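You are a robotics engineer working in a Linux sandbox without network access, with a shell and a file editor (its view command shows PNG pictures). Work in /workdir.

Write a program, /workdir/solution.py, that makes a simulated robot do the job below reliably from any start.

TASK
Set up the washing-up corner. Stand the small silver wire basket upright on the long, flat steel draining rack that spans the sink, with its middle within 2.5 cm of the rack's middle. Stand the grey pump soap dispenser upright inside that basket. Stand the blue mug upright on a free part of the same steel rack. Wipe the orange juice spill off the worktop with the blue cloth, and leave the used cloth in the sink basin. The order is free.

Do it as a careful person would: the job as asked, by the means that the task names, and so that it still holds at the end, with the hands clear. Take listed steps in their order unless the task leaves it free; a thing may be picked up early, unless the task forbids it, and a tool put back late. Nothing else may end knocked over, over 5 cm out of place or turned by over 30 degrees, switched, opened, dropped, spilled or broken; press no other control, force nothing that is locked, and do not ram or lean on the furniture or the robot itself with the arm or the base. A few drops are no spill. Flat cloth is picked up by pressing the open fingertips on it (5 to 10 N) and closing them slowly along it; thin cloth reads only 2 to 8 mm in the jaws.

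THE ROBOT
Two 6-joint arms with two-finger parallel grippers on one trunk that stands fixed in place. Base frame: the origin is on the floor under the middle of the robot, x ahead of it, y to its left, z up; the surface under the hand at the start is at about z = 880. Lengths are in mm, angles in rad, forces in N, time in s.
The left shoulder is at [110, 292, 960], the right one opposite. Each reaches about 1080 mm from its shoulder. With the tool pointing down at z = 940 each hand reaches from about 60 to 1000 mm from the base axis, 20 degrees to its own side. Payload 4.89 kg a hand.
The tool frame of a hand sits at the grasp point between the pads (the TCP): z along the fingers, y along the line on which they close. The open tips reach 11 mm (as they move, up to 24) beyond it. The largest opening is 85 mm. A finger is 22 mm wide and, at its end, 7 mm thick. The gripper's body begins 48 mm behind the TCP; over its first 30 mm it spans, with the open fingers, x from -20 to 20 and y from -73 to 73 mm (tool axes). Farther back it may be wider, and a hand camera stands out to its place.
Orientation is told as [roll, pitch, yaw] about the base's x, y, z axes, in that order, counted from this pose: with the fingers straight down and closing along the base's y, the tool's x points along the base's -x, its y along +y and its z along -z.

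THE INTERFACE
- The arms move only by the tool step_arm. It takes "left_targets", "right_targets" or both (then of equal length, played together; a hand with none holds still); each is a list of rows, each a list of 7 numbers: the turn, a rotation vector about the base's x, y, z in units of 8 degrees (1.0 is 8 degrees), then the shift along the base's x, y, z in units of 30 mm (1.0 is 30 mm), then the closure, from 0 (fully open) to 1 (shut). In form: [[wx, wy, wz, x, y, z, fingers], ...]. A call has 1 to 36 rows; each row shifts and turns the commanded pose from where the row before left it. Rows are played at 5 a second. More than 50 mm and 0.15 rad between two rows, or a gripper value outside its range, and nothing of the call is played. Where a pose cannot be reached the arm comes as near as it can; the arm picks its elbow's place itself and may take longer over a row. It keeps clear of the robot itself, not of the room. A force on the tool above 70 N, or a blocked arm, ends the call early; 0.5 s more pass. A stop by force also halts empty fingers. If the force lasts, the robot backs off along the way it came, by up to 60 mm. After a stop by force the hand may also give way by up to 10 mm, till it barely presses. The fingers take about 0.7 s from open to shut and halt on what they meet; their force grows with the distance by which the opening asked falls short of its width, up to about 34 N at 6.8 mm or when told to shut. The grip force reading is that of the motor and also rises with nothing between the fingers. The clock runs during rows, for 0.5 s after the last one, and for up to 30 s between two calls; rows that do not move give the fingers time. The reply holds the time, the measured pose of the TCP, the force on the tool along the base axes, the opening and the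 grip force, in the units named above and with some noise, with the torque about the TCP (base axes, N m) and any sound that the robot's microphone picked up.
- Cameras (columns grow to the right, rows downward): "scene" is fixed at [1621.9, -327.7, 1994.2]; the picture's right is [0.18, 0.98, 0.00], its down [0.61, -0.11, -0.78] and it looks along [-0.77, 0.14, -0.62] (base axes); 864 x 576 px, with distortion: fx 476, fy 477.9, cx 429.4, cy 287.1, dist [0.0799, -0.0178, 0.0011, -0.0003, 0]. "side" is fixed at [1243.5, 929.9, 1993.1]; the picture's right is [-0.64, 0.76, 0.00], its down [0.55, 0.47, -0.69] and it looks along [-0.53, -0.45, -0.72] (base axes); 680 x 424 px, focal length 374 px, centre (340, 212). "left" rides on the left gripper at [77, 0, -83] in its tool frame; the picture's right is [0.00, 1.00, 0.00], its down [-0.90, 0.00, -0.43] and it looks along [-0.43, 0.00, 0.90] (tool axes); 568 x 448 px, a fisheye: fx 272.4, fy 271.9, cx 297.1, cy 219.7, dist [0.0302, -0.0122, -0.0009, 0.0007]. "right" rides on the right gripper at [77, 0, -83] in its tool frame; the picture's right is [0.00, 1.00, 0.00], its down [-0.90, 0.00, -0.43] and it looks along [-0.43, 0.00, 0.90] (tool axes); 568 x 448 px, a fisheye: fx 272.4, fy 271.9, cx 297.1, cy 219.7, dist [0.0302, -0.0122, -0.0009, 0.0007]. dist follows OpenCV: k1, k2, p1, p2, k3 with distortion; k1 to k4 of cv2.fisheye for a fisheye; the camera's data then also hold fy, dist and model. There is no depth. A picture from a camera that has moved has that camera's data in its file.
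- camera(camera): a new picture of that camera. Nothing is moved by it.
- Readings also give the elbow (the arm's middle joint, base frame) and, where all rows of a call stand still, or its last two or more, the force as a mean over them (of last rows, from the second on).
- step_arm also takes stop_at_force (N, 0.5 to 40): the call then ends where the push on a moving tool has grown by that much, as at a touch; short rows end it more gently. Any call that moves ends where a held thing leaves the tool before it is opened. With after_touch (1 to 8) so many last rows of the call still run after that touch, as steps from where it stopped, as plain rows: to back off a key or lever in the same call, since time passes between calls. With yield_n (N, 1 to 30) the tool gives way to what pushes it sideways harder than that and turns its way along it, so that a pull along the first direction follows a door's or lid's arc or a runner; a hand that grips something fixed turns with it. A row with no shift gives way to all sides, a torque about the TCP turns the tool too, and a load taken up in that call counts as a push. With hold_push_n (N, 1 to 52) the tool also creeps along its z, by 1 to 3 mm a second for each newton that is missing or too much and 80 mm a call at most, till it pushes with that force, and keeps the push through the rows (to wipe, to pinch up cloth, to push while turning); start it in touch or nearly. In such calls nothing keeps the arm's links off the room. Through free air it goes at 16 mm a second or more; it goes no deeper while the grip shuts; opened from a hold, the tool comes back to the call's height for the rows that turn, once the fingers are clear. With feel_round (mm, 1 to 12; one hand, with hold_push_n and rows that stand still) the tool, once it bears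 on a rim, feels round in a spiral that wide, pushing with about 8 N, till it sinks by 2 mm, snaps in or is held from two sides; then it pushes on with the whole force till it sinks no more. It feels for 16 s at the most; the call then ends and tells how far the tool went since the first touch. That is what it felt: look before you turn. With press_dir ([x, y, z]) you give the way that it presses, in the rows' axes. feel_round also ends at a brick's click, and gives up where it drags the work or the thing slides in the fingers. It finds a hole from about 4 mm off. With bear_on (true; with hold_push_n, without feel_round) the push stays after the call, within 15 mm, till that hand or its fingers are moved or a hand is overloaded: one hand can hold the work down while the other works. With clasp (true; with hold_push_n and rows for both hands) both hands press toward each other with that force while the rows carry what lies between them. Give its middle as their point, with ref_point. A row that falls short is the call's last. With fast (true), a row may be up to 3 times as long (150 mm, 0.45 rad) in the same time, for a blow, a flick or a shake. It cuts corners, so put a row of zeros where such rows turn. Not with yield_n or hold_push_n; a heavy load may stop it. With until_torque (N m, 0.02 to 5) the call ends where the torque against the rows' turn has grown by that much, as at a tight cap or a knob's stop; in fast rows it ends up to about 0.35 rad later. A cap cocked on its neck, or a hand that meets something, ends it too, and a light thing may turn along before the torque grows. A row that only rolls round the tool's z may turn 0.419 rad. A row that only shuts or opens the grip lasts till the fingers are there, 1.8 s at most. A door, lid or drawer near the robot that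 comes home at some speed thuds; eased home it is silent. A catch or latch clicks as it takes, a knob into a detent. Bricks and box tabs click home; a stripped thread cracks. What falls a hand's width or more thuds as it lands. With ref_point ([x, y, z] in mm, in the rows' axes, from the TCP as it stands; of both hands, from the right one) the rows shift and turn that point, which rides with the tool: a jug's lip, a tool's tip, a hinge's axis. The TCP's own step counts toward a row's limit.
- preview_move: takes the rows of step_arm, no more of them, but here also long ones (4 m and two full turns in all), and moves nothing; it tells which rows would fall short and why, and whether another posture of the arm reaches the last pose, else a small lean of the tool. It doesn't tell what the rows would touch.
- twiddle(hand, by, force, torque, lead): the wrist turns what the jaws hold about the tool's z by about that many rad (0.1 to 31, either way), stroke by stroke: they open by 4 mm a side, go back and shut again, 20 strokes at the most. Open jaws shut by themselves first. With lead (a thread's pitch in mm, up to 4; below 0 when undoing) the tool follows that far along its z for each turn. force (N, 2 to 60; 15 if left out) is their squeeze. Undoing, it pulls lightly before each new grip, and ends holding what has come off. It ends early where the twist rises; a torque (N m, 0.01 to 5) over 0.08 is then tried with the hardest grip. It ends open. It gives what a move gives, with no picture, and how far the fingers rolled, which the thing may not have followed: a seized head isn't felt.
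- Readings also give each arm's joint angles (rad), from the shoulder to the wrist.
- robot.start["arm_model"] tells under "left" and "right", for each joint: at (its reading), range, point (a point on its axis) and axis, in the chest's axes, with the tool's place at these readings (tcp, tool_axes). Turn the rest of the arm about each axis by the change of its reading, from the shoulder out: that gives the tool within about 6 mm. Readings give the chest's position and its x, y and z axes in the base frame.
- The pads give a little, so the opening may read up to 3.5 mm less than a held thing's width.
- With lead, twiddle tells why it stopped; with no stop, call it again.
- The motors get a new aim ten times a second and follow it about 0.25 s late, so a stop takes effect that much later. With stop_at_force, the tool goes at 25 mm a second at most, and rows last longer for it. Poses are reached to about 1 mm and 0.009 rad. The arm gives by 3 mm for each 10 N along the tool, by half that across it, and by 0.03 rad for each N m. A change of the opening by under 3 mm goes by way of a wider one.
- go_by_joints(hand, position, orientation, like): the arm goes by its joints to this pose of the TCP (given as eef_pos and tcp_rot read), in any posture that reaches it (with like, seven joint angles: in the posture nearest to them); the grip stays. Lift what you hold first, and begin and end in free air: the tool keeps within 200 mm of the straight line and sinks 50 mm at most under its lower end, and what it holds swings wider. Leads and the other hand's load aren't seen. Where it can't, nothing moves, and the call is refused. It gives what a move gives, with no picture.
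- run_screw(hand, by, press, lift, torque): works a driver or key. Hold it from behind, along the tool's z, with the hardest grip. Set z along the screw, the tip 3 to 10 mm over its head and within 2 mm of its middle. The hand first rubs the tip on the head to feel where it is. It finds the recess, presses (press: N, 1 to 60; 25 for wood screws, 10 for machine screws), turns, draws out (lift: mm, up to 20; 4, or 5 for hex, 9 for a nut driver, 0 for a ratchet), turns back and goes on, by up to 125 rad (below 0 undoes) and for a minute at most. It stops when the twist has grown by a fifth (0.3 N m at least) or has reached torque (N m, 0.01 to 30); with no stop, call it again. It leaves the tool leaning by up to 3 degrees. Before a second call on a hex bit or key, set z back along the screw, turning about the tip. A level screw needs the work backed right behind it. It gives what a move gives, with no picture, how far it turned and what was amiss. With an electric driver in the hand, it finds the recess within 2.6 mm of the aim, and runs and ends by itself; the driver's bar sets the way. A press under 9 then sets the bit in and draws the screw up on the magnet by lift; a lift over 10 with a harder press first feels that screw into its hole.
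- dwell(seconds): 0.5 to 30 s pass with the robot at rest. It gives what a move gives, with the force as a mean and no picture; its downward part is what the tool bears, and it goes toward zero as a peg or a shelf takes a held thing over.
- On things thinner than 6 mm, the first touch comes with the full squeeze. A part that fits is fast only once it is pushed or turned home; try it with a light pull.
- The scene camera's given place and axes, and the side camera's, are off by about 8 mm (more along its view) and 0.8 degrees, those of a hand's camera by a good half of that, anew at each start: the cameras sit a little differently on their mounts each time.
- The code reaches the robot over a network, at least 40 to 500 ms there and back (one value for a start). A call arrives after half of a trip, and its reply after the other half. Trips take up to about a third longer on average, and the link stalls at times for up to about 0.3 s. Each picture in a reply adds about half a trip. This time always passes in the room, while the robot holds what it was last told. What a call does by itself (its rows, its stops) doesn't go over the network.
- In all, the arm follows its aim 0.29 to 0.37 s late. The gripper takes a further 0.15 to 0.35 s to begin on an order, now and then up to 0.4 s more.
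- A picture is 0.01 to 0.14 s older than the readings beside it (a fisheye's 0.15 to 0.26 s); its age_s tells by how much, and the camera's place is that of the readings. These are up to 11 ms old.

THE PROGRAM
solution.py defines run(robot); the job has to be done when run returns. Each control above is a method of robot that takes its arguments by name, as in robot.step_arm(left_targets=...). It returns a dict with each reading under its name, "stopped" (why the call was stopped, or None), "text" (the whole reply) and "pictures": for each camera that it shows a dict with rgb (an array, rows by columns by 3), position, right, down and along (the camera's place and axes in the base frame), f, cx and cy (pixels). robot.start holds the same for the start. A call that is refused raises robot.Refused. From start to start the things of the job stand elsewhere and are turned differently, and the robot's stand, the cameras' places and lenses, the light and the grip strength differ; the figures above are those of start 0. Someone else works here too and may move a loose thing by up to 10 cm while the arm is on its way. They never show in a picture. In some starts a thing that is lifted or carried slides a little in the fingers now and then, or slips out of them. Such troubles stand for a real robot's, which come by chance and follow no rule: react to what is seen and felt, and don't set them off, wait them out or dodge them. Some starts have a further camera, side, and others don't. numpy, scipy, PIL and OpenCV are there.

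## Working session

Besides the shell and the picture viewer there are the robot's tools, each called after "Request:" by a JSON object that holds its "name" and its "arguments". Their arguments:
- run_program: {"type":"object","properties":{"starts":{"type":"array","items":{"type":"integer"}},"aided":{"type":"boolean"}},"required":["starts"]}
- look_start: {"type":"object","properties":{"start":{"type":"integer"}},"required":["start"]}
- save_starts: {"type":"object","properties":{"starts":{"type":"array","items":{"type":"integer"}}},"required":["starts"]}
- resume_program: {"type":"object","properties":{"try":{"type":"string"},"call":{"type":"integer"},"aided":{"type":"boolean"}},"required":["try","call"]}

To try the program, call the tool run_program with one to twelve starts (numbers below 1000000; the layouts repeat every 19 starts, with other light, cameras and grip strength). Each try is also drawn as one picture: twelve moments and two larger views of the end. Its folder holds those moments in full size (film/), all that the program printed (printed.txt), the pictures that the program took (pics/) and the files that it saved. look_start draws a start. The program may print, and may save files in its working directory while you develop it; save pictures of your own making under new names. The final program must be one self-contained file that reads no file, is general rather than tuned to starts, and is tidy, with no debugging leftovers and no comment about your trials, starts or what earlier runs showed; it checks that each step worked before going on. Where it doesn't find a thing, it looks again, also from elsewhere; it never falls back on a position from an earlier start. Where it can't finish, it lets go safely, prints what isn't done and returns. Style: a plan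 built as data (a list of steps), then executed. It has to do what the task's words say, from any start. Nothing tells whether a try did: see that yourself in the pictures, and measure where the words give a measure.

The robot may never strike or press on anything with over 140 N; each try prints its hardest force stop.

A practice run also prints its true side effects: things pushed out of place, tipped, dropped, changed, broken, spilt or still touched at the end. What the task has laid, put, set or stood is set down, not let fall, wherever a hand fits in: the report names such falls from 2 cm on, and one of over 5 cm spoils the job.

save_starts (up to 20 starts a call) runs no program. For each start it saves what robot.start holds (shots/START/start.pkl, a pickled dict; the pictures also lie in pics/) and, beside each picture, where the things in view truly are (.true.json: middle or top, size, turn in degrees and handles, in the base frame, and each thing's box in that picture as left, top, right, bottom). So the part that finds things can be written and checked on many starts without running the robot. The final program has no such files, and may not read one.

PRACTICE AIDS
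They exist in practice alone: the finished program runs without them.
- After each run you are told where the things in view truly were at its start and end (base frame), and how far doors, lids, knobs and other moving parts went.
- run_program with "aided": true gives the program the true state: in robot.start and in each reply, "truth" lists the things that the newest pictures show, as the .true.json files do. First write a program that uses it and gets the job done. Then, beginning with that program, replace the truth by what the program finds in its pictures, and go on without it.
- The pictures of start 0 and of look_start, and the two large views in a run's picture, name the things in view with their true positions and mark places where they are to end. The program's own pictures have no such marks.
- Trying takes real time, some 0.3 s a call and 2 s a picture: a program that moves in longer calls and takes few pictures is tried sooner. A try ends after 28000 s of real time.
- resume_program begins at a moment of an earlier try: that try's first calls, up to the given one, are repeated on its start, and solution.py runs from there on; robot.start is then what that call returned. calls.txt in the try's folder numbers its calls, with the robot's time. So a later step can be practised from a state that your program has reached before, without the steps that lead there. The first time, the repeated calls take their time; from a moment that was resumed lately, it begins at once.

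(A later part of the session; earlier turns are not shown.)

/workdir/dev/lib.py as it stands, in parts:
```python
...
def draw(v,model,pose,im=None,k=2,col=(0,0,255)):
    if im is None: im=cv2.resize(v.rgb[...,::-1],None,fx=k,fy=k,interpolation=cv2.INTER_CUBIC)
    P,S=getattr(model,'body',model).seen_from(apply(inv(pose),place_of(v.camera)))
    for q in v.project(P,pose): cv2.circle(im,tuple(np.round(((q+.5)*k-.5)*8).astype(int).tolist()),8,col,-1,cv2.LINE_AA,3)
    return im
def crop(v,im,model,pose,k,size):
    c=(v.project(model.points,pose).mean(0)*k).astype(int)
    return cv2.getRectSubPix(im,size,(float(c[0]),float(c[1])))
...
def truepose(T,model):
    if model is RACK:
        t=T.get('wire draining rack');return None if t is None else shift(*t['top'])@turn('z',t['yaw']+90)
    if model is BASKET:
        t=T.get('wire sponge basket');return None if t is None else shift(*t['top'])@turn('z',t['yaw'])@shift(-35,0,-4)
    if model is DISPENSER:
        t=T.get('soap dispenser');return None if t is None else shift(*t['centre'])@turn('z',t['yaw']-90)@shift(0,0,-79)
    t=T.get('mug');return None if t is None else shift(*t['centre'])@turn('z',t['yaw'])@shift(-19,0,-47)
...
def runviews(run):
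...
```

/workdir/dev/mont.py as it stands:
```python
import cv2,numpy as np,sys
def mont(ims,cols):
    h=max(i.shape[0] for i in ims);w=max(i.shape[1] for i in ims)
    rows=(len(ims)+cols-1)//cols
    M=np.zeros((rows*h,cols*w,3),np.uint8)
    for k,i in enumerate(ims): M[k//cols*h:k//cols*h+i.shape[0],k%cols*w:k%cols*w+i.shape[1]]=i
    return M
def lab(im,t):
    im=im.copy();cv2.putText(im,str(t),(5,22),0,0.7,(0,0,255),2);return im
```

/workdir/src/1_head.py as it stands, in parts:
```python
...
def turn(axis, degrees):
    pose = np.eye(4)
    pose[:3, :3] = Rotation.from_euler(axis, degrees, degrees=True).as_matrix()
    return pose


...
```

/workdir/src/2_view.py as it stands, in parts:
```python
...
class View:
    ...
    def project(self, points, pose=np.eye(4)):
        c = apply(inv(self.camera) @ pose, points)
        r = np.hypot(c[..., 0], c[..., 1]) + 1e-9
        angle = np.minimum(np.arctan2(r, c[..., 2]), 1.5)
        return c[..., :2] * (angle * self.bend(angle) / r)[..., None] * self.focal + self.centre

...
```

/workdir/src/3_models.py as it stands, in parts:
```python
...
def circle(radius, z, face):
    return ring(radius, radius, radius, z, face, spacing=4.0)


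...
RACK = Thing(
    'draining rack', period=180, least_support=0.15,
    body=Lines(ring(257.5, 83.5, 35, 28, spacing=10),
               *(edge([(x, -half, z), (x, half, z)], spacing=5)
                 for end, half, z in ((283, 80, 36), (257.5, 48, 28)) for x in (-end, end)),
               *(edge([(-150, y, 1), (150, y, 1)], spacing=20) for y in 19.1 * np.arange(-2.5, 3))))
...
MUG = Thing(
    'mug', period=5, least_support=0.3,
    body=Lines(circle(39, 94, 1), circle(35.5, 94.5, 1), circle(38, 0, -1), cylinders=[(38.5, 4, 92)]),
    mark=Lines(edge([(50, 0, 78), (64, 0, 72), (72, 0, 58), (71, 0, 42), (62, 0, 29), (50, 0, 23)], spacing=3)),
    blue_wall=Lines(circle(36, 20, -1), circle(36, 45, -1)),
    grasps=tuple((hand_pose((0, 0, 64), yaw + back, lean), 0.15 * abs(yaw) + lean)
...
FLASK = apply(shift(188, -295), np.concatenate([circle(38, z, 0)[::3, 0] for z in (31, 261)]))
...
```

Request:
{"name": "run_program", "arguments": {"starts": [33,36,54,56,39,53,47,50], "aided": true}}

```text
start 33: the program ran to its end; ended at 1282 s after 719 calls; force stops 0; side effects: sponge basket was dropped, not set down; picture: runs/010_start33/film.png
truly, at the start (base frame, mm): wire sponge basket top [410.0, 76.0, 884.0], turned -90.0 degrees; wire draining rack top [686.0, 495.0, 849.0], turned -90.0 degrees; soap dispenser middle [370.0, -30.0, 959.0], turned -90.0 degrees; mug middle [809.0, 342.0, 927.0], turned -8.0 degrees; dish cloth middle [449.0, -234.0, 896.0], its own corners [[412.0, -189.0, 881.0], [379.0, -265.0, 881.0], [521.0, -283.0, 881.0], [525.0, -113.0, 892.0]], 29% lying open; sink top [590.0, 830.0, 683.0], turned -90.0 degrees; soap pump middle [366.0, -30.0, 1073.0], slid to -0.0 (shut 0.0, open 12.0); pump collar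 middle [370.0, -30.0, 973.0], turned -90.0 degrees; sponge middle [510.0, 300.0, 896.0]; bottle brush middle [553.0, 100.0, 912.0], turned -90.0 degrees; dish brush middle [557.0, -230.0, 900.0], turned -91.0 degrees; side plate middle [690.0, 10.0, 890.0], turned -90.0 degrees; scouring pad middle [645.0, 195.0, 885.0], turned -86.0 degrees; yellow cover release button middle [844.0, 187.0, 1078.0], slid to -0.0 (shut 0.0, open 3.0); steel flask middle [867.0, 580.0, 1021.0], turned -89.0 degrees; yellow spout cover middle [878.0, 199.0, 1097.0], turned to -0.0 degrees (shut 0.0, open 176.0)
truly, at the end (base frame, mm): wire sponge basket top [533.0, 167.0, 916.0], turned -24.0 degrees; wire draining rack top [687.0, 495.0, 849.0], turned -90.0 degrees; soap dispenser middle [370.0, -30.0, 959.0], turned -90.0 degrees; mug middle [538.0, 496.0, 897.0], turned 0.0 degrees; dish cloth middle [557.0, 780.0, 704.0], its own corners [[509.0, 826.0, 686.0], [529.0, 786.0, 685.0], [616.0, 756.0, 683.0], [586.0, 773.0, 683.0]], 18% lying open; sink top [590.0, 830.0, 683.0], turned -90.0 degrees; outer shelf hook middle [836.0, 658.0, 1036.0], slid to 0.0 (shut 0.0, open -15.0); steel flask middle [867.0, 580.0, 1021.0], turned -89.0 degrees; inner shelf hook middle [836.0, 698.0, 1036.0], slid to 0.0 (shut 0.0, open -40.0); green spout cover middle [830.0, 797.0, 1057.0], turned to 175.9 degrees (shut 0.0, open 176.0); spout seal middle [878.0, 693.0, 1027.0], turned -90.0 degrees; sealing ring middle [884.0, 691.0, 1024.0], turned -90.0 degrees; tap spout middle [773.0, 884.0, 1063.0], turned to 0.0 degrees (shut 0.0, open -50.0); flask lid with green cover middle [889.0, 796.0, 1044.0], turned -91.0 degrees; wire drying shelf top [905.0, 765.0, 1022.0], turned -90.0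 degrees; bottle holder middle [929.0, 543.0, 981.0], slid to 0.1 (shut 0.0, open 350.0)
truly, parts that move: soap pump slides from 0 (shut) to 12 (open) mm: -0 at the start, -0 to -0 on the way, -0 at the end; yellow cover release button slides from 0 (shut) to 3 (open) mm: -0 at the start, -0 to -0 on the way, -0 at the end; yellow spout cover turns from 0 (shut) to 176 (open) degrees: -0 at the start, -0 to -0 on the way, -0 at the end; outer shelf hook slides from 0 (shut) to -15 (open) mm: 0 at the start, 0 to 0 on the way, 0 at the end; inner shelf hook slides from 0 (shut) to -40 (open) mm: 0 at the start, 0 to 0 on the way, 0 at the end; bottle holder slides from 0 (shut) to 350 (open) mm: 0.1 at the start, 0.1 to 0.1 on the way, 0.1 at the end; spray bottle trigger turns from 0 (shut) to 20 (open) degrees: -0 at the start, -0 to -0 on the way, -0 at the end; green spout cover turns from 0 (shut) to 176 (open) degrees: 175.9 at the start, 175.9 to 175.9 on the way, 175.9 at the end
 basket in the middle of the rack: injected drop
stand the basket in the middle of the rack: the wire basket is no longer where it was
stand the basket in the middle of the rack: the wire basket is not to be seen
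stand the basket in the middle of the rack: the wire basket is not to be seen
stand the basket in the middle of the rack: the wire basket is not to be seen
stand the soap dispenser in the basket: the wire basket is not to be seen
stand the soap dispenser in the basket: the wire basket is not to be seen
stand the soap dispenser in the basket: the wire basket is not to be seen
stand the soap dispenser in the basket: the wire basket is not to be seen
stand the soap dispenser in the basket: the wire basket is not to be seen
FAULT ('cloth', 'lift')
wipe the spill off with the cloth: the cloth is not in the fingers
stand the basket in the middle of the rack: the wire basket is not to be seen
stand the basket in the middle of the rack: the wire basket is not to be seen
stand the basket in the middle of the rack: the wire basket is not to be seen
stand the basket in the middle of the rack: the wire basket is not to be seen
stand the basket in the middle of the rack: the wire basket is not to be seen
stand the soap dispenser in the basket: the wire basket is not to be seen
stand the soap dispenser in the basket: the wire basket is not to be seen
stand the soap dispenser in the basket: the wire basket is not to be seen
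stand the soap dispenser in the basket: the wire basket is not to be seen
stand the soap dispenser in the basket: the wire basket is not to be seen
stand the basket in the middle of the rack: the wire basket is not to be seen
stand the basket in the middle of the rack: the wire basket is not to be seen
stand the basket in the middle of the rack: the wire basket is not to be seen
stand the basket in the middle of the rack: the wire basket is not to be seen
stand the basket in the middle of the rack: the wire basket is not to be seen
stand the soap dispenser in the basket: the wire basket is not to be seen
stand the soap dispenser in the basket: the wire basket is not to be seen
stand the soap dispenser in the basket: the wire basket is not to be seen
stand the soap dispenser in the basket: the wire basket is not to be seen
stand the soap dispenser in the basket: the wire basket is not to be seen
Not done: stand the basket in the middle of the rack
Not done: stand the soap dispenser in the basket
Not done: see that all still stands on the rack

start 36: the program ran to its end; ended at 1888 s after 1111 calls; force stops 0; side effects: sponge basket was dropped, not set down; wire sponge basket was let fall 10 cm into its place; picture: runs/010_start36/film.png
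truly, at the start (base frame, mm): wire sponge basket top [288.0, 124.0, 884.0], turned -90.0 degrees; wire draining rack top [687.0, 545.0, 849.0], turned -90.0 degrees; soap dispenser middle [370.0, 20.0, 959.0], turned -90.0 degrees; mug middle [772.0, 391.0, 927.0], turned -9.0 degrees; dish cloth middle [449.0, -184.0, 896.0], its own corners [[412.0, -139.0, 881.0], [379.0, -215.0, 881.0], [521.0, -233.0, 881.0], [525.0, -63.0, 892.0]], 29% lying open; sink top [590.0, 880.0, 683.0], turned -90.0 degrees; soap pump middle [366.0, 20.0, 1073.0], slid to -0.0 (shut 0.0, open 12.0); pump collar middle [370.0, 20.0, 973.0], turned -90.0 degrees; steel flask middle [867.0, 630.0, 1021.0], turned -89.0 degrees; outer shelf hook middle [837.0, 708.0, 1036.0], slid to 0.0 (shut 0.0, open -15.0); bottle brush middle [553.0, 150.0, 912.0], turned -90.0 degrees; sponge middle [510.0, 350.0, 896.0]; inner shelf hook middle [837.0, 748.0, 1036.0], slid to 0.0 (shut 0.0, open -40.0); dish brush middle [557.0, -180.0, 900.0], turned -91.0 degrees; side plate middle [690.0, 60.0, 890.0], turned -90.0 degrees; spout seal middle [878.0, 743.0, 1027.0], turned -90.0 degrees
truly, at the end (base frame, mm): wire sponge basket top [722.0, 565.0, 867.0], turned 0.0 degrees; wire draining rack top [687.0, 545.0, 849.0], turned -90.0 degrees; soap dispenser middle [370.0, 0.0, 959.0], turned -70.0 degrees; mug middle [536.0, 545.0, 897.0], turned 0.0 degrees; dish cloth middle [568.0, 817.0, 697.0], its own corners [[486.0, 892.0, 686.0], [534.0, 811.0, 685.0], [642.0, 760.0, 682.0], [612.0, 848.0, 685.0]], 22% lying open; sink top [590.0, 880.0, 683.0], turned -90.0 degrees; soap pump middle [366.0, -1.0, 1073.0], slid to -0.0 (shut 0.0, open 12.0); pump collar middle [370.0, 0.0,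 973.0], turned -70.0 degrees; bottle brush middle [553.0, 150.0, 912.0], turned -90.0 degrees; sponge middle [510.0, 350.0, 896.0]; measuring jug middle [605.0, -600.0, 952.0], turned -90.0 degrees
truly, parts that move: soap pump slides from 0 (shut) to 12 (open) mm: -0 at the start, -0 to -0 on the way, -0 at the end; outer shelf hook slides from 0 (shut) to -15 (open) mm: 0 at the start, 0 to 0 on the way, 0 at the end; inner shelf hook slides from 0 (shut) to -40 (open) mm: 0 at the start, 0 to 0 on the way, 0 at the end; bottle holder slides from 0 (shut) to 350 (open) mm: 0.1 at the start, 0.1 to 0.1 on the way, 0.1 at the end; green spout cover turns from 0 (shut) to 176 (open) degrees: 175.9 at the start, 175.9 to 175.9 on the way, 175.9 at the end; yellow cover release button slides from 0 (shut) to 3 (open) mm: -0 at the start, -0 to -0 on the way, -0 at the end; yellow spout cover turns from 0 (shut) to 176 (open) degrees: -0 at the start, -0 to -0 on the way, -0 at the end; spray bottle trigger turns from 0 (shut) to 20 (open) degrees: -0 at the start, -0 to -0 on the way, -0 at the end
: the cloth is not in the fingers
leave the cloth in the sink basin: stopped in row 13 (left hand): the arm was blocked (forearm on something outside); the commanded pose is now the measured one
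leave the cloth in the sink basin: stopped in row 14 (left hand): the arm was blocked (forearm on something outside); the commanded pose is now the measured one
leave the cloth in the sink basin: stopped in row 13 (left hand): the arm was blocked (forearm on something outside); the commanded pose is now the measured one
leave the cloth in the sink basin: the cloth is no longer where it was
stand the basket in the middle of the rack: the wire basket is not properly between the fingers
stand the basket in the middle of the rack: the wire basket is not properly between the fingers
stand the basket in the middle of the rack: the wire basket is not to be seen
stand the basket in the middle of the rack: the wire basket is not to be seen
stand the basket in the middle of the rack: the wire basket is not to be seen
stand the soap dispenser in the basket: the wire basket is not to be seen
stand the soap dispenser in the basket: the wire basket is not to be seen
stand the soap dispenser in the basket: the soap dispenser has slipped in the fingers
stand the soap dispenser in the basket: the wire basket is no longer where it was
stand the soap dispenser in the basket: the wire basket is no longer where it was
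stand the basket in the middle of the rack: the wire basket is not properly between the fingers
stand the basket in the middle of the rack: the wire basket is not properly between the fingers
stand the basket in the middle of the rack: the wire basket is not properly between the fingers
stand the basket in the middle of the rack: the wire basket is not properly between the fingers
stand the basket in the middle of the rack: the wire basket is not properly between the fingers
stand the soap dispenser in the basket: the wire basket is no longer where it was
stand the soap dispenser in the basket: the wire basket is no longer where it was
stand the soap dispenser in the basket: the soap dispenser has slipped in the fingers
stand the soap dispenser in the basket: the wire basket is no longer where it was
stand the soap dispenser in the basket: the wire basket is no longer where it was
Not done: stand the basket in the middle of the rack
Not done: stand the soap dispenser in the basket
Not done: leave the cloth in the sink basin
Not done: see that all still stands on the rack

start 54: the program ran to its end; ended at 879 s after 480 calls; force stops 0; side effects: soap bottle tipped; soap bottle was dropped, not set down; picture: runs/010_start54/film.png
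truly, at the start (base frame, mm): wire sponge basket top [457.0, 43.0, 884.0], turned -90.0 degrees; wire draining rack top [687.0, 545.0, 849.0], turned -90.0 degrees; soap dispenser middle [370.0, 20.0, 959.0], turned -90.0 degrees; mug middle [883.0, 384.0, 927.0], turned -88.0 degrees; dish cloth middle [449.0, -184.0, 896.0], its own corners [[412.0, -139.0, 881.0], [379.0, -215.0, 881.0], [521.0, -233.0, 881.0], [525.0, -63.0, 892.0]], 29% lying open; sink top [590.0, 880.0, 683.0], turned -90.0 degrees; soap pump middle [366.0, 20.0, 1073.0], slid to -0.0 (shut 0.0, open 12.0); pump collar middle [370.0, 20.0, 973.0], turned -90.0 degrees; sponge middle [510.0, 350.0, 896.0]; steel flask middle [867.0, 630.0, 1021.0], turned -89.0 degrees; outer shelf hook middle [837.0, 708.0, 1036.0], slid to 0.0 (shut 0.0, open -15.0); bottle brush middle [553.0, 150.0, 912.0], turned -90.0 degrees; dish brush middle [557.0, -180.0, 900.0], turned -91.0 degrees; inner shelf hook middle [837.0, 748.0, 1036.0], slid to 0.0 (shut 0.0, open -40.0); side plate middle [690.0, 60.0, 890.0], turned -90.0 degrees; spout seal middle [878.0, 743.0, 1027.0], turned -90.0 degrees
truly, at the end (base frame, mm): wire sponge basket top [721.0, 547.0, 854.0], turned 0.0 degrees; wire draining rack top [687.0, 545.0, 849.0], turned -90.0 degrees; soap dispenser middle [680.0, 303.0, 918.0], turned -132.0 degrees; mug middle [532.0, 532.0, 897.0], turned -48.0 degrees; dish cloth middle [575.0, 825.0, 701.0], its own corners [[508.0, 876.0, 685.0], [534.0, 822.0, 686.0], [617.0, 799.0, 683.0], [624.0, 831.0, 685.0]], 17% lying open; sink top [590.0, 880.0, 683.0], turned -90.0 degrees; outer shelf hook middle [837.0, 708.0, 1036.0], slid to 0.0 (shut 0.0, open -15.0); steel flask middle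 [867.0, 630.0, 1021.0], turned -89.0 degrees; inner shelf hook middle [837.0, 748.0, 1036.0], slid to 0.0 (shut 0.0, open -40.0); green spout cover middle [830.0, 846.0, 1057.0], turned to 175.9 degrees (shut 0.0, open 176.0); spout seal middle [878.0, 743.0, 1027.0], turned -90.0 degrees; sealing ring middle [885.0, 741.0, 1024.0], turned -90.0 degrees; tap spout middle [774.0, 934.0, 1063.0], turned to 0.0 degrees (shut 0.0, open -50.0); flask lid with green cover middle [889.0, 845.0, 1044.0], turned -91.0 degrees; wire drying shelf top [905.0, 815.0, 1022.0], turned -90.0 degrees; green cover release button middle [927.0, 845.0, 1050.0], slid to -0.0 (shut 0.0, open 3.0)
truly, parts that move: soap pump slides from 0 (shut) to 12 (open) mm: -0 at the start, -0 to -0 on the way, -0 at the end; outer shelf hook slides from 0 (shut) to -15 (open) mm: 0 at the start, 0 to 0 on the way, 0 at the end; inner shelf hook slides from 0 (shut) to -40 (open) mm: 0 at the start, 0 to 0 on the way, 0 at the end; bottle holder slides from 0 (shut) to 350 (open) mm: 0.1 at the start, 0.1 to 0.1 on the way, 0.1 at the end; green spout cover turns from 0 (shut) to 176 (open) degrees: 175.9 at the start, 175.9 to 175.9 on the way, 175.9 at the end; yellow cover release button slides from 0 (shut) to 3 (open) mm: -0 at the start, -0 to -0 on the way, -0 at the end; yellow spout cover turns from 0 (shut) to 176 (open) degrees: -0 at the start, -0 to -0 on the way, -0 at the end; spray bottle trigger turns from 0 (shut) to 20 (open) degrees: -0 at the start, -0 to -0 on the way, -0 at the end
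FAULT ('mid', soap dispenser, 0.8)
stand the soap dispenser in the basket: injected drop
stand the soap dispenser in the basket: the soap dispenser is not to be seen
stand the soap dispenser in the basket: the soap dispenser is not to be seen
stand the soap dispenser in the basket: the soap dispenser is not to be seen
stand the soap dispenser in the basket: the soap dispenser is not to be seen
stand the soap dispenser in the basket: the soap dispenser is not to be seen
stand the soap dispenser in the basket: the soap dispenser is not to be seen
stand the soap dispenser in the basket: the soap dispenser is not to be seen
stand the soap dispenser in the basket: the soap dispenser is not to be seen
stand the soap dispenser in the basket: the soap dispenser is not to be seen
stand the soap dispenser in the basket: the soap dispenser is not to be seen
stand the soap dispenser in the basket: the soap dispenser is not to be seen
stand the soap dispenser in the basket: the soap dispenser is not to be seen
stand the soap dispenser in the basket: the soap dispenser is not to be seen
stand the soap dispenser in the basket: the soap dispenser is not to be seen
Not done: stand the soap dispenser in the basket
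Not done: see that all still stands on the rack

start 56: the program ran to its end; ended at 641 s after 362 calls; force stops 0; side effects: none; picture: runs/010_start56/film.png
truly, at the start (base frame, mm): wire sponge basket top [440.0, 133.0, 884.0], turned -90.0 degrees; wire draining rack top [787.0, 545.0, 849.0], turned -90.0 degrees; soap dispenser middle [470.0, 20.0, 959.0], turned -90.0 degrees; mug middle [868.0, 266.0, 927.0], turned -84.0 degrees; dish cloth middle [549.0, -184.0, 896.0], its own corners [[512.0, -139.0, 881.0], [479.0, -215.0, 881.0], [621.0, -233.0, 881.0], [625.0, -63.0, 892.0]], 29% lying open; sink top [690.0, 880.0, 683.0], turned -90.0 degrees; soap pump middle [466.0, 20.0, 1073.0], slid to -0.0 (shut 0.0, open 12.0); pump collar middle [470.0, 20.0, 973.0], turned -90.0 degrees; sponge middle [610.0, 350.0, 896.0]; bottle brush middle [653.0, 150.0, 912.0], turned -90.0 degrees; dish brush middle [657.0, -180.0, 900.0], turned -91.0 degrees; scouring pad middle [745.0, 245.0, 885.0], turned -86.0 degrees; side plate middle [790.0, 60.0, 890.0], turned -90.0 degrees
truly, at the end (base frame, mm): wire sponge basket top [818.0, 550.0, 854.0], turned 0.0 degrees; wire draining rack top [787.0, 545.0, 849.0], turned -90.0 degrees; soap dispenser middle [472.0, 19.0, 959.0], turned 91.0 degrees; mug middle [635.0, 550.0, 897.0], turned 16.0 degrees; dish cloth middle [676.0, 833.0, 703.0], its own corners [[627.0, 890.0, 685.0], [627.0, 833.0, 686.0], [712.0, 797.0, 687.0], [718.0, 828.0, 683.0]], 17% lying open; sink top [690.0, 880.0, 683.0], turned -90.0 degrees; outer shelf hook middle [937.0, 708.0, 1036.0], slid to 0.0 (shut 0.0, open -15.0); steel flask middle [967.0, 630.0, 1021.0], turned -89.0 degrees;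 inner shelf hook middle [937.0, 748.0, 1036.0], slid to 0.0 (shut 0.0, open -40.0); green spout cover middle [930.0, 846.0, 1057.0], turned to 175.9 degrees (shut 0.0, open 176.0); spout seal middle [978.0, 743.0, 1027.0], turned -90.0 degrees; sealing ring middle [985.0, 741.0, 1024.0], turned -90.0 degrees; tap spout middle [874.0, 934.0, 1063.0], turned to 0.0 degrees (shut 0.0, open -50.0); flask lid with green cover middle [989.0, 845.0, 1044.0], turned -91.0 degrees; wire drying shelf top [1005.0, 815.0, 1022.0], turned -90.0 degrees; green cover release button middle [1027.0, 845.0, 1050.0], slid to -0.0 (shut 0.0, open 3.0)
truly, parts that move: soap pump slides from 0 (shut) to 12 (open) mm: -0 at the start, -0 to 3.1 on the way, -0 at the end; yellow cover release button slides from 0 (shut) to 3 (open) mm: -0 at the start, -0 to -0 on the way, -0 at the end; yellow spout cover turns from 0 (shut) to 176 (open) degrees: -0 at the start, -0 to -0 on the way, -0 at the end; outer shelf hook slides from 0 (shut) to -15 (open) mm: 0 at the start, 0 to 0 on the way, 0 at the end; spray bottle trigger turns from 0 (shut) to 20 (open) degrees: -0 at the start, -0 to -0 on the way, -0 at the end; inner shelf hook slides from 0 (shut) to -40 (open) mm: 0 at the start, 0 to 0 on the way, 0 at the end; bottle holder slides from 0 (shut) to 350 (open) mm: 0.1 at the start, 0.1 to 0.1 on the way, 0.1 at the end; green spout cover turns from 0 (shut) to 176 (open) degrees: 175.9 at the start, 175.9 to 175.9 on the way, 175.9 at the end
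FAULT ('hover', soap dispenser)
stand the soap dispenser in the basket: injected drop
stand the mug on a free part of the rack: the mug is no longer where it was
Not done: stand the soap dispenser in the basket
Not done: see that all still stands on the rack

start 39: the program ran to its end; ended at 826 s after 471 calls; force stops 0; side effects: used mug tipped; used mug was dropped, not set down; mug was let fall 9 cm into its place; picture: runs/010_start39/film.png
truly, at the start (base frame, mm): wire sponge basket top [325.0, 111.0, 884.0], turned -90.0 degrees; wire draining rack top [686.0, 545.0, 849.0], turned -90.0 degrees; soap dispenser middle [370.0, 20.0, 959.0], turned -90.0 degrees; mug middle [770.0, 302.0, 927.0], turned -90.0 degrees; dish cloth middle [449.0, -184.0, 896.0], its own corners [[412.0, -139.0, 881.0], [379.0, -215.0, 881.0], [521.0, -233.0, 881.0], [525.0, -63.0, 892.0]], 29% lying open; sink top [590.0, 880.0, 683.0], turned -90.0 degrees; soap pump middle [366.0, 20.0, 1073.0], slid to -0.0 (shut 0.0, open 12.0); pump collar middle [370.0, 20.0, 973.0], turned -90.0 degrees; bottle brush middle [553.0, 150.0, 912.0], turned -90.0 degrees; side plate middle [690.0, 60.0, 890.0], turned -90.0 degrees; dish brush middle [557.0, -180.0, 900.0], turned -91.0 degrees; sponge middle [510.0, 350.0, 896.0]; scouring pad middle [645.0, 245.0, 885.0], turned -86.0 degrees; steel flask middle [867.0, 630.0, 1021.0], turned -89.0 degrees; outer shelf hook middle [836.0, 708.0, 1036.0], slid to 0.0 (shut 0.0, open -15.0); spray bottle trigger middle [879.0, 66.0, 1105.0], turned to -0.0 degrees (shut 0.0, open 20.0)
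truly, at the end (base frame, mm): wire sponge basket top [721.0, 548.0, 854.0], turned 0.0 degrees; wire draining rack top [686.0, 545.0, 849.0], turned -90.0 degrees; soap dispenser middle [705.0, 549.0, 934.0], turned 0.0 degrees; mug middle [632.0, 407.0, 911.0], turned -65.0 degrees; dish cloth middle [565.0, 833.0, 703.0], its own corners [[500.0, 872.0, 685.0], [521.0, 819.0, 685.0], [595.0, 803.0, 683.0], [600.0, 843.0, 683.0]], 15% lying open; sink top [590.0, 880.0, 683.0], turned -90.0 degrees; soap pump middle [705.0, 545.0, 1048.0], slid to -0.0 (shut 0.0, open 12.0); pump collar middle [705.0, 549.0, 948.0], turned 0.0 degrees; outer shelf hook middle [836.0, 708.0, 1036.0], slid to 0.0 (shut 0.0, open -15.0); steel flask middle [867.0, 630.0, 1021.0], turned -89.0 degrees; inner shelf hook middle [836.0, 748.0, 1036.0], slid to 0.0 (shut 0.0, open -40.0); green spout cover middle [830.0, 847.0, 1057.0], turned to 175.9 degrees (shut 0.0, open 176.0); spout seal middle [878.0, 743.0, 1027.0], turned -90.0 degrees; sealing ring middle [884.0, 741.0, 1024.0], turned -90.0 degrees; tap spout middle [773.0, 934.0, 1063.0], turned to 0.0 degrees (shut 0.0, open -50.0); flask lid with green cover middle [889.0, 846.0, 1044.0], turned -91.0 degrees
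truly, parts that move: soap pump slides from 0 (shut) to 12 (open) mm: -0 at the start, -0 to -0 on the way, -0 at the end; outer shelf hook slides from 0 (shut) to -15 (open) mm: 0 at the start, 0 to 0 on the way, 0 at the end; spray bottle trigger turns from 0 (shut) to 20 (open) degrees: -0 at the start, -0 to -0 on the way, -0 at the end; inner shelf hook slides from 0 (shut) to -40 (open) mm: 0 at the start, 0 to 0 on the way, 0 at the end; yellow cover release button slides from 0 (shut) to 3 (open) mm: -0 at the start, -0 to -0 on the way, -0 at the end; yellow spout cover turns from 0 (shut) to 176 (open) degrees: -0 at the start, -0 to -0 on the way, -0 at the end; bottle holder slides from 0 (shut) to 350 (open) mm: 0.1 at the start, 0.1 to 0.1 on the way, 0.1 at the end; green spout cover turns from 0 (shut) to 176 (open) degrees: 175.9 at the start, 175.9 to 175.9 on the way, 175.9 at the end
FAULT ('mid', mug, 0.65)
stand the mug on a free part of the rack: injected drop
stand the mug on a free part of the rack: the mug is not to be seen
stand the mug on a free part of the rack: the mug is not to be seen
stand the mug on a free part of the rack: the mug is not to be seen
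stand the mug on a free part of the rack: the mug is not to be seen
stand the mug on a free part of the rack: the mug is not to be seen
stand the mug on a free part of the rack: the mug is not to be seen
stand the mug on a free part of the rack: the mug is not to be seen
stand the mug on a free part of the rack: the mug is not to be seen
stand the mug on a free part of the rack: the mug is not to be seen
stand the mug on a free part of the rack: the mug is not to be seen
stand the mug on a free part of the rack: the mug is not to be seen
stand the mug on a free part of the rack: the mug is not to be seen
stand the mug on a free part of the rack: the mug is not to be seen
stand the mug on a free part of the rack: the mug is not to be seen
Not done: stand the mug on a free part of the rack
Not done: see that all still stands on the rack

start 53: the program ran to its end; ended at 569 s after 281 calls; force stops 0; side effects: used mug was dropped, not set down; mug was let fall 10 cm into its place; picture: runs/010_start53/film.png
truly, at the start (base frame, mm): wire sponge basket top [334.0, 107.0, 884.0], turned -90.0 degrees; wire draining rack top [687.0, 545.0, 849.0], turned -90.0 degrees; soap dispenser middle [370.0, 20.0, 959.0], turned -90.0 degrees; mug middle [770.0, 302.0, 927.0], turned -90.0 degrees; dish cloth middle [449.0, -184.0, 896.0], its own corners [[412.0, -139.0, 881.0], [379.0, -215.0, 881.0], [521.0, -233.0, 881.0], [525.0, -63.0, 892.0]], 29% lying open; sink top [590.0, 880.0, 683.0], turned -90.0 degrees; soap pump middle [366.0, 20.0, 1073.0], slid to -0.0 (shut 0.0, open 12.0); pump collar middle [370.0, 20.0, 973.0], turned -90.0 degrees; sponge middle [510.0, 350.0, 896.0]; bottle brush middle [553.0, 150.0, 912.0], turned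 -90.0 degrees; dish brush middle [557.0, -180.0, 900.0], turned -91.0 degrees; side plate middle [690.0, 60.0, 890.0], turned -90.0 degrees
truly, at the end (base frame, mm): wire sponge basket top [720.0, 546.0, 854.0], turned 0.0 degrees; wire draining rack top [687.0, 545.0, 849.0], turned -90.0 degrees; soap dispenser middle [704.0, 547.0, 934.0], turned -1.0 degrees; mug middle [533.0, 535.0, 897.0], turned -39.0 degrees; dish cloth middle [563.0, 835.0, 701.0], its own corners [[513.0, 905.0, 685.0], [539.0, 820.0, 684.0], [602.0, 796.0, 685.0], [600.0, 827.0, 684.0]], 21% lying open; sink top [590.0, 880.0, 683.0], turned -90.0 degrees; soap pump middle [704.0, 543.0, 1048.0], slid to -0.0 (shut 0.0, open 12.0); pump collar middle [704.0, 547.0, 948.0], turned -1.0 degrees; outer shelf hook middle [837.0, 708.0, 1036.0], slid to 0.0 (shut 0.0, open -15.0); steel flask middle [867.0, 630.0, 1021.0], turned -89.0 degrees; inner shelf hook middle [837.0, 748.0, 1036.0], slid to 0.0 (shut 0.0, open -40.0); green spout cover middle [830.0, 846.0, 1057.0], turned to 175.9 degrees (shut 0.0, open 176.0); spout seal middle [878.0, 743.0, 1027.0], turned -90.0 degrees; sealing ring middle [885.0, 741.0, 1024.0], turned -90.0 degrees; tap spout middle [774.0, 934.0, 1063.0], turned to 0.0 degrees (shut 0.0, open -50.0); flask lid with green cover middle [889.0, 845.0, 1044.0], turned -91.0 degrees
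truly, parts that move: soap pump slides from 0 (shut) to 12 (open) mm: -0 at the start, -0 to -0 on the way, -0 at the end; yellow cover release button slides from 0 (shut) to 3 (open) mm: -0 at the start, -0 to -0 on the way, -0 at the end; yellow spout cover turns from 0 (shut) to 176 (open) degrees: -0 at the start, -0 to -0 on the way, -0 at the end; outer shelf hook slides from 0 (shut) to -15 (open) mm: 0 at the start, 0 to 0 on the way, 0 at the end; bottle holder slides from 0 (shut) to 350 (open) mm: 0.1 at the start, 0.1 to 0.1 on the way, 0.1 at the end; inner shelf hook slides from 0 (shut) to -40 (open) mm: 0 at the start, 0 to 0 on the way, 0 at the end; spray bottle trigger turns from 0 (shut) to 20 (open) degrees: -0 at the start, -0 to -0 on the way, -0 at the end; green spout cover turns from 0 (shut) to 176 (open) degrees: 175.9 at the start, 175.9 to 175.9 on the way, 175.9 at the end
FAULT ('hover', mug)
stand the mug on a free part of the rack: injected drop
FAULT ('cloth', 'spill')
wipe the spill off with the cloth: the cloth is not in the fingers

start 47: the program ran to its end; ended at 999 s after 585 calls; force stops 0; side effects: none; picture: runs/010_start47/film.png
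truly, at the start (base frame, mm): wire sponge basket top [320.0, 108.0, 884.0], turned -90.0 degrees; wire draining rack top [687.0, 545.0, 849.0], turned -90.0 degrees; soap dispenser middle [370.0, 20.0, 959.0], turned -90.0 degrees; mug middle [770.0, 302.0, 927.0], turned -90.0 degrees; dish cloth middle [449.0, -184.0, 896.0], its own corners [[412.0, -139.0, 881.0], [379.0, -215.0, 881.0], [521.0, -233.0, 881.0], [525.0, -63.0, 892.0]], 29% lying open; sink top [590.0, 880.0, 683.0], turned -90.0 degrees; soap pump middle [366.0, 20.0, 1073.0], slid to -0.0 (shut 0.0, open 12.0); pump collar middle [370.0, 20.0, 973.0], turned -90.0 degrees; sponge middle [510.0, 350.0, 896.0]; dish brush middle [557.0, -180.0, 900.0], turned -91.0 degrees; bottle brush middle [553.0, 150.0, 912.0], turned -90.0 degrees; steel flask middle [867.0, 630.0, 1021.0], turned -89.0 degrees; scouring pad middle [645.0, 245.0, 885.0], turned -86.0 degrees; outer shelf hook middle [837.0, 708.0, 1036.0], slid to 0.0 (shut 0.0, open -15.0); side plate middle [690.0, 60.0, 890.0], turned -90.0 degrees; inner shelf hook middle [837.0, 748.0, 1036.0], slid to 0.0 (shut 0.0, open -40.0)
truly, at the end (base frame, mm): wire sponge basket top [721.0, 548.0, 854.0], turned 1.0 degrees; wire draining rack top [687.0, 545.0, 849.0], turned -90.0 degrees; soap dispenser middle [371.0, 23.0, 959.0], turned -89.0 degrees; mug middle [786.0, 233.0, 927.0], turned -94.0 degrees; dish cloth middle [577.0, 830.0, 703.0], its own corners [[508.0, 867.0, 685.0], [530.0, 813.0, 685.0], [627.0, 802.0, 686.0], [613.0, 835.0, 684.0]], 17% lying open; sink top [590.0, 880.0, 683.0], turned -90.0 degrees; outer shelf hook middle [837.0, 708.0, 1036.0], slid to 0.0 (shut 0.0, open -15.0); steel flask middle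 [867.0, 630.0, 1021.0], turned -89.0 degrees; inner shelf hook middle [837.0, 748.0, 1036.0], slid to 0.0 (shut 0.0, open -40.0); green spout cover middle [830.0, 846.0, 1057.0], turned to 175.9 degrees (shut 0.0, open 176.0); spout seal middle [878.0, 743.0, 1027.0], turned -90.0 degrees; sealing ring middle [885.0, 741.0, 1024.0], turned -90.0 degrees; tap spout middle [774.0, 934.0, 1063.0], turned to 0.0 degrees (shut 0.0, open -50.0); flask lid with green cover middle [889.0, 845.0, 1044.0], turned -91.0 degrees; wire drying shelf top [905.0, 815.0, 1022.0], turned -90.0 degrees; bottle holder middle [929.0, 593.0, 981.0], slid to 0.1 (shut 0.0, open 350.0)
truly, parts that move: soap pump slides from 0 (shut) to 12 (open) mm: -0 at the start, -0 to -0 on the way, -0 at the end; outer shelf hook slides from 0 (shut) to -15 (open) mm: 0 at the start, 0 to 0 on the way, 0 at the end; inner shelf hook slides from 0 (shut) to -40 (open) mm: 0 at the start, 0 to 0 on the way, 0 at the end; yellow cover release button slides from 0 (shut) to 3 (open) mm: -0 at the start, -0 to -0 on the way, -0 at the end; yellow spout cover turns from 0 (shut) to 176 (open) degrees: -0 at the start, -0 to -0 on the way, -0 at the end; bottle holder slides from 0 (shut) to 350 (open) mm: 0.1 at the start, 0.1 to 0.1 on the way, 0.1 at the end; spray bottle trigger turns from 0 (shut) to 20 (open) degrees: -0 at the start, -0 to -0 on the way, -0 at the end; green spout cover turns from 0 (shut) to 176 (open) degrees: 175.9 at the start, 175.9 to 175.9 on the way, 175.9 at the end
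FAULT ('off', wire basket)
FAULT ('lie', wire basket)
stand the mug on a free part of the rack: stopped in row 7 (left hand): the held thing left the tool; the commanded pose is now the measured one
stand the mug on a free part of the rack: the mug is no longer where it was
stand the mug on a free part of the rack: the hand met something on its way
stand the mug on a free part of the rack: the hand met something on its way
stand the mug on a free part of the rack: the hand met something on its way
stand the mug on a free part of the rack: the hand met something on its way
stand the mug on a free part of the rack: the hand met something on its way
stand the mug on a free part of the rack: the hand met something on its way
stand the mug on a free part of the rack: the hand met something on its way
stand the mug on a free part of the rack: the hand met something on its way
stand the mug on a free part of the rack: the hand met something on its way
stand the mug on a free part of the rack: the hand met something on its way
stand the mug on a free part of the rack: the hand met something on its way
stand the mug on a free part of the rack: the hand met something on its way
stand the mug on a free part of the rack: the hand met something on its way
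Not done: stand the soap dispenser in the basket
Not done: stand the mug on a free part of the rack
Not done: see that all still stands on the rack

start 50: the program ran to its end; ended at 573 s after 347 calls; force stops 0; side effects: none; picture: runs/010_start50/film.png
truly, at the start (base frame, mm): wire sponge basket top [354.0, 123.0, 884.0], turned -90.0 degrees; wire draining rack top [687.0, 545.0, 849.0], turned -90.0 degrees; soap dispenser middle [370.0, 20.0, 959.0], turned -90.0 degrees; mug middle [836.0, 379.0, 927.0], turned -138.0 degrees; dish cloth middle [449.0, -184.0, 896.0], its own corners [[412.0, -139.0, 881.0], [379.0, -215.0, 881.0], [521.0, -233.0, 881.0], [525.0, -63.0, 892.0]], 29% lying open; sink top [590.0, 880.0, 683.0], turned -90.0 degrees; soap pump middle [366.0, 20.0, 1073.0], slid to -0.0 (shut 0.0, open 12.0); pump collar middle [370.0, 20.0, 973.0], turned -90.0 degrees; dish brush middle [557.0, -180.0, 900.0], turned -91.0 degrees; bottle brush middle [553.0, 150.0, 912.0], turned -90.0 degrees; sponge middle [510.0, 350.0, 896.0]; side plate middle [690.0, 60.0, 890.0], turned -90.0 degrees; spray bottle trigger middle [879.0, 66.0, 1105.0], turned to -0.0 degrees (shut 0.0, open 20.0); steel flask middle [867.0, 630.0, 1021.0], turned -89.0 degrees; tumbler middle [692.0, -300.0, 950.0], turned -90.0 degrees; outer shelf hook middle [837.0, 708.0, 1036.0], slid to 0.0 (shut 0.0, open -15.0)
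truly, at the end (base frame, mm): wire sponge basket top [721.0, 547.0, 854.0], turned 0.0 degrees; wire draining rack top [687.0, 545.0, 849.0], turned -90.0 degrees; soap dispenser middle [704.0, 546.0, 934.0], turned -1.0 degrees; mug middle [503.0, 544.0, 897.0], turned -180.0 degrees; dish cloth middle [577.0, 830.0, 704.0], its own corners [[523.0, 877.0, 685.0], [525.0, 817.0, 685.0], [620.0, 791.0, 683.0], [610.0, 832.0, 684.0]], 16% lying open; sink top [590.0, 880.0, 683.0], turned -90.0 degrees; soap pump middle [704.0, 542.0, 1048.0], slid to -0.0 (shut 0.0, open 12.0); pump collar middle [704.0, 546.0, 948.0], turned -1.0 degrees; outer shelf hook middle [837.0, 708.0, 1036.0], slid to 0.0 (shut 0.0, open -15.0); steel flask middle [867.0, 630.0, 1021.0], turned -89.0 degrees; inner shelf hook middle [837.0, 748.0, 1036.0], slid to 0.0 (shut 0.0, open -40.0); green spout cover middle [830.0, 846.0, 1057.0], turned to 175.9 degrees (shut 0.0, open 176.0); spout seal middle [878.0, 743.0, 1027.0], turned -90.0 degrees; sealing ring middle [885.0, 741.0, 1024.0], turned -90.0 degrees; tap spout middle [774.0, 934.0, 1063.0], turned to 0.0 degrees (shut 0.0, open -50.0); flask lid with green cover middle [889.0, 845.0, 1044.0], turned -91.0 degrees
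truly, parts that move: soap pump slides from 0 (shut) to 12 (open) mm: -0 at the start, -0 to -0 on the way, -0 at the end; spray bottle trigger turns from 0 (shut) to 20 (open) degrees: -0 at the start, -0 to -0 on the way, -0 at the end; outer shelf hook slides from 0 (shut) to -15 (open) mm: 0 at the start, 0 to 0 on the way, 0 at the end; inner shelf hook slides from 0 (shut) to -40 (open) mm: 0 at the start, 0 to 0 on the way, 0 at the end; yellow cover release button slides from 0 (shut) to 3 (open) mm: -0 at the start, -0 to -0 on the way, -0 at the end; yellow spout cover turns from 0 (shut) to 176 (open) degrees: -0 at the start, -0 to -0 on the way, -0 at the end; bottle holder slides from 0 (shut) to 350 (open) mm: 0.1 at the start, 0.1 to 0.1 on the way, 0.1 at the end; green spout cover turns from 0 (shut) to 176 (open) degrees: 175.9 at the start, 175.9 to 175.9 on the way, 175.9 at the end
FAULT ('lift', wire basket)
stand the basket in the middle of the rack: injected drop
FAULT ('lift', soap dispenser)
stand the soap dispenser in the basket: injected drop
FAULT ('lift', mug)
stand the mug on a free part of the rack: injected drop
FAULT ('off', mug)
stand the mug on a free part of the rack: the mug does not come to rest where it should
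```

```bash
cd /workdir; grep -n "left the tool" runs/010_start47/log.txt | head -1; awk '/grasp mug/{c++} c>=1 && c<=3' runs/010_start47/log.txt | grep -v "orient\|out of reach\|rack 2\|basket 2\|dispenser 2" | cut -c1-230 | head -40; echo; grep "met something\|as much" runs/010_start47/log.txt | sed 's/\["stop.*\] \[\([0-9]\)/[\1/' | cut -c1-200 | tail -8;  echo ==== 36; grep -B3 "blocked" runs/010_start36/log.txt | cut -c1-260 | head -12; echo === 56; grep "HOLDS\|FAULT\|pick$\|put_back" runs/010_start56/log.txt | cut -c1-120
```

```text
75:[141 v30 t253 r398]    TEXT ['stopped in row 7 (left hand): the held thing left the tool; the commanded pose is now the measured one'] [769.1, 319.5, 1023.8] [0.1, 0.1, -0.4]
[128 v28 t226 r369] grasp mug [769.5 319.3 944. ] y-73 t180.0 clear 43
[129 v28 t229 r370]   grip 85.0 85.2
[133 v29 t239 r381]   fit mug 1 [769.7 319.7 880. ] y-85 t0.0 ERR [-0.3 -1.3  0. ] 5 0.48
[135 v30 t242 r385]   fit mug 1 [770.2 319.6 880. ] y-85 t0.0 ERR [ 0.2 -1.4  0. ] 5 0.46
[140 v30 t250 r395]   grip 0 78.3
[141 v30 t253 r398]    TEXT ['stopped in row 7 (left hand): the held thing left the tool; the commanded pose is now the measured one'] [769.1, 319.5, 1023.8] [0.1, 0.1, -0.4]
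[141 v30 t253 r398] SETBACK pick stopped in row 7 (left hand): the held thing left the tool; the commanded pose is now the measured one
[141 v30 t253 r398] put_back
[141 v30 t253 r398] release
[142 v30 t255 r401]   grip 85.0 84.9
[153 v32 t268 r419]   fit mug 2 [766.  334.6 880. ] y-0 t0.0 ERR [-1.3 -1.9  0. ] 103 0.51
[153 v32 t268 r419] HOLDS stand the mug on a free part of the rack False
[153 v32 t268 r419] pick
[154 v32 t268 r420] grasp mug [766.  334.6 944. ] y-100 t180.0 clear 35
[155 v32 t270 r421]   grip 85.0 84.9
[159 v33 t281 r436]   fit mug 1 [787.8 250.9 880. ] y-0 t0.0 ERR [-0.5 -2.9  0. ] 100 0.55
[159 v33 t281 r436] SETBACK confirm the mug is no longer where it was
[170 v35 t295 r455]   fit mug 2 [788.3 252.  880. ] y-0 t0.0 ERR [ 0.  -1.7  0. ] 100 0.57
[170 v35 t295 r455] HOLDS stand the mug on a free part of the rack False
[170 v35 t295 r455] pick
[171 v35 t295 r456] grasp mug [788.3 252.  944. ] y-2 t165.0 clear 32
[172 v35 t297 r458]   grip 85.0 84.9
[176 v36 t309 r476]   fit mug 1 [788.4 251.3 880. ] y10 t0.0 ERR [ 0.1 -2.4  0. ] 110 0.47
[178 v37 t312 r479]   fit mug 1 [787.9 251.6 880. ] y10 t0.0 ERR [-0.4 -2.1  0. ] 110 0.48
[180 v37 t315 r483]    TEXT ["stopped in row 3 (left hand): the force on the tool changed by as much as was asked; the commanded pose now lies on the row's line, as far along as  [778.6, 251.4, 977.0] [-0.3, -0.3, 1.2]
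[181 v37 t316 r485] SETBACK approach the hand met something on its way
[192 v39 t328 r500]   fit mug 2 [788.2 251.8 880. ] y10 t0.0 ERR [-0.1 -1.9  0. ] 110 0.58
[192 v39 t328 r500] HOLDS stand the mug on a free part of the rack False
[192 v39 t328 r500] pick

[507 v100 t885 r1835]    TEXT [0.0, 0.1, 2.0]
[508 v100 t886 r1836] SETBACK approach the hand met something on its way
[527 v104 t916 r1872]    TEXT [0.1, -0.1, 1.2]
[528 v104 t917 r1873] SETBACK approach the hand met something on its way
[551 v108 t951 r1914]    TEXT ["stopped in row 3 (left hand): the force on the tool changed by as much as was asked; the commanded pose now lies on the row's line, as far along as  [779.9, 251.3, 974.
[552 v108 t952 r1916] SETBACK approach the hand met something on its way
[574 v112 t984 r1953]    TEXT ["stopped in row 3 (left hand): the force on the tool changed by as much as was asked; the commanded pose now lies on the row's line, as far along as  [780.5, 251.3, 974.
[575 v112 t986 r1954] SETBACK approach the hand met something on its way
==== 36
[439 v94 t752 r1661] cloth pick
[448 v96 t759 r1675]   patch blue 2 (array([548.3, 805.5, 697. ]), 14598)
[449 v96 t760 r1677]   grip 85 85.3
[457 v98 t788 r1722]    TEXT ['the left forearm leant on something, up to 75 N', 'stopped in row 13 (left hand): the arm was blocked (forearm on something outside); the commanded  [552.5, 811.3, 718.3] [-0.5, -0.1, -0.5]
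[457 v98 t788 r1722] SETBACK pick stopped in row 13 (left hand): the arm was blocked (forearm on something outside); the commanded pose is now the measured one
--
[457 v98 t788 r1722] cloth pick
[466 v100 t799 r1739]   patch blue 2 (array([550.3, 804.5, 697. ]), 15390)
[467 v100 t800 r1740]   grip 85 85.3
[475 v102 t827 r1779]    TEXT ['the left forearm leant on something, up to 104 N', 'stopped in row 14 (left hand): the arm was blocked (forearm on something outside); the commanded [553.9, 809.4, 707.8] [-0.5, -0.3, -1.2]
[475 v102 t827 r1779] SETBACK pick stopped in row 14 (left hand): the arm was blocked (forearm on something outside); the commanded pose is now the measured one
--
=== 56
[32 v7 t58 r113] HOLDS find the things True
[40 v9 t71 r130] HOLDS stand the basket in the middle of the rack False
[40 v9 t71 r130] pick
[75 v16 t129 r213] HOLDS stand the basket in the middle of the rack True
[83 v18 t144 r229] HOLDS stand the soap dispenser in the basket False
[83 v18 t144 r229] pick
[105 v24 t181 r284] FAULT ('hover', soap dispenser)
[107 v24 t185 r291] put_back
[118 v26 t198 r318] HOLDS stand the soap dispenser in the basket True
[118 v26 t198 r318] pick
[154 v34 t258 r408] HOLDS stand the soap dispenser in the basket True
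[165 v36 t272 r428] HOLDS stand the mug on a free part of the rack False
[165 v36 t272 r428] pick
[183 v39 t295 r460] HOLDS stand the mug on a free part of the rack False
[183 v39 t295 r460] pick
[218 v46 t353 r556] HOLDS stand the mug on a free part of the rack True
[218 v46 t353 r556] cloth pick
[255 v53 t429 r1035] HOLDS wipe the spill off with the cloth True
[267 v55 t457 r1238] HOLDS leave the cloth in the sink basin True
[276 v57 t466 r1256] HOLDS see that all still stands on the rack False
[285 v59 t481 r1282] HOLDS stand the basket in the middle of the rack False
[285 v59 t481 r1282] pick
[300 v63 t517 r1329] put_back
[320 v66 t566 r1409] pick
[353 v73 t626 r1504] HOLDS stand the basket in the middle of the rack True
[362 v75 t641 r1530] HOLDS see that all still stands on the rack False
[362 v75 t641 r1530] HOLDS leave the hands empty and clear True
```

```bash
cd /workdir; grep -c "leant" runs/0*/log.txt | grep -v ":0"; cd dev; cat > b3.py <<'EOF'
from lib import *
V=runviews('010_start47');ims=[]
for i in (34,35,36,37):
    v=V[i];p=truepose(v.truth,MUG);rack=truepose(V[7].truth,RACK)
    im=draw(v,MUG.mark,p);im=draw(v,MUG.mark,p@turn('z',110),im,col=(0,255,255))
    for q in v.project(FLASK,rack): cv2.circle(im,tuple((q*2).astype(int).tolist()),1,(0,255,0),-1)
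    k=2;ims.append(crop(v,im,MUG,p,k,(400,400) if i<36 else (600,600)))
ims=[cv2.resize(i,(400,400)) for i in ims]
cv2.imwrite('/workdir/v/b3.png',np.hstack(ims))
EOF
python b3.py
```

```text
runs/010_start36/log.txt:4
```

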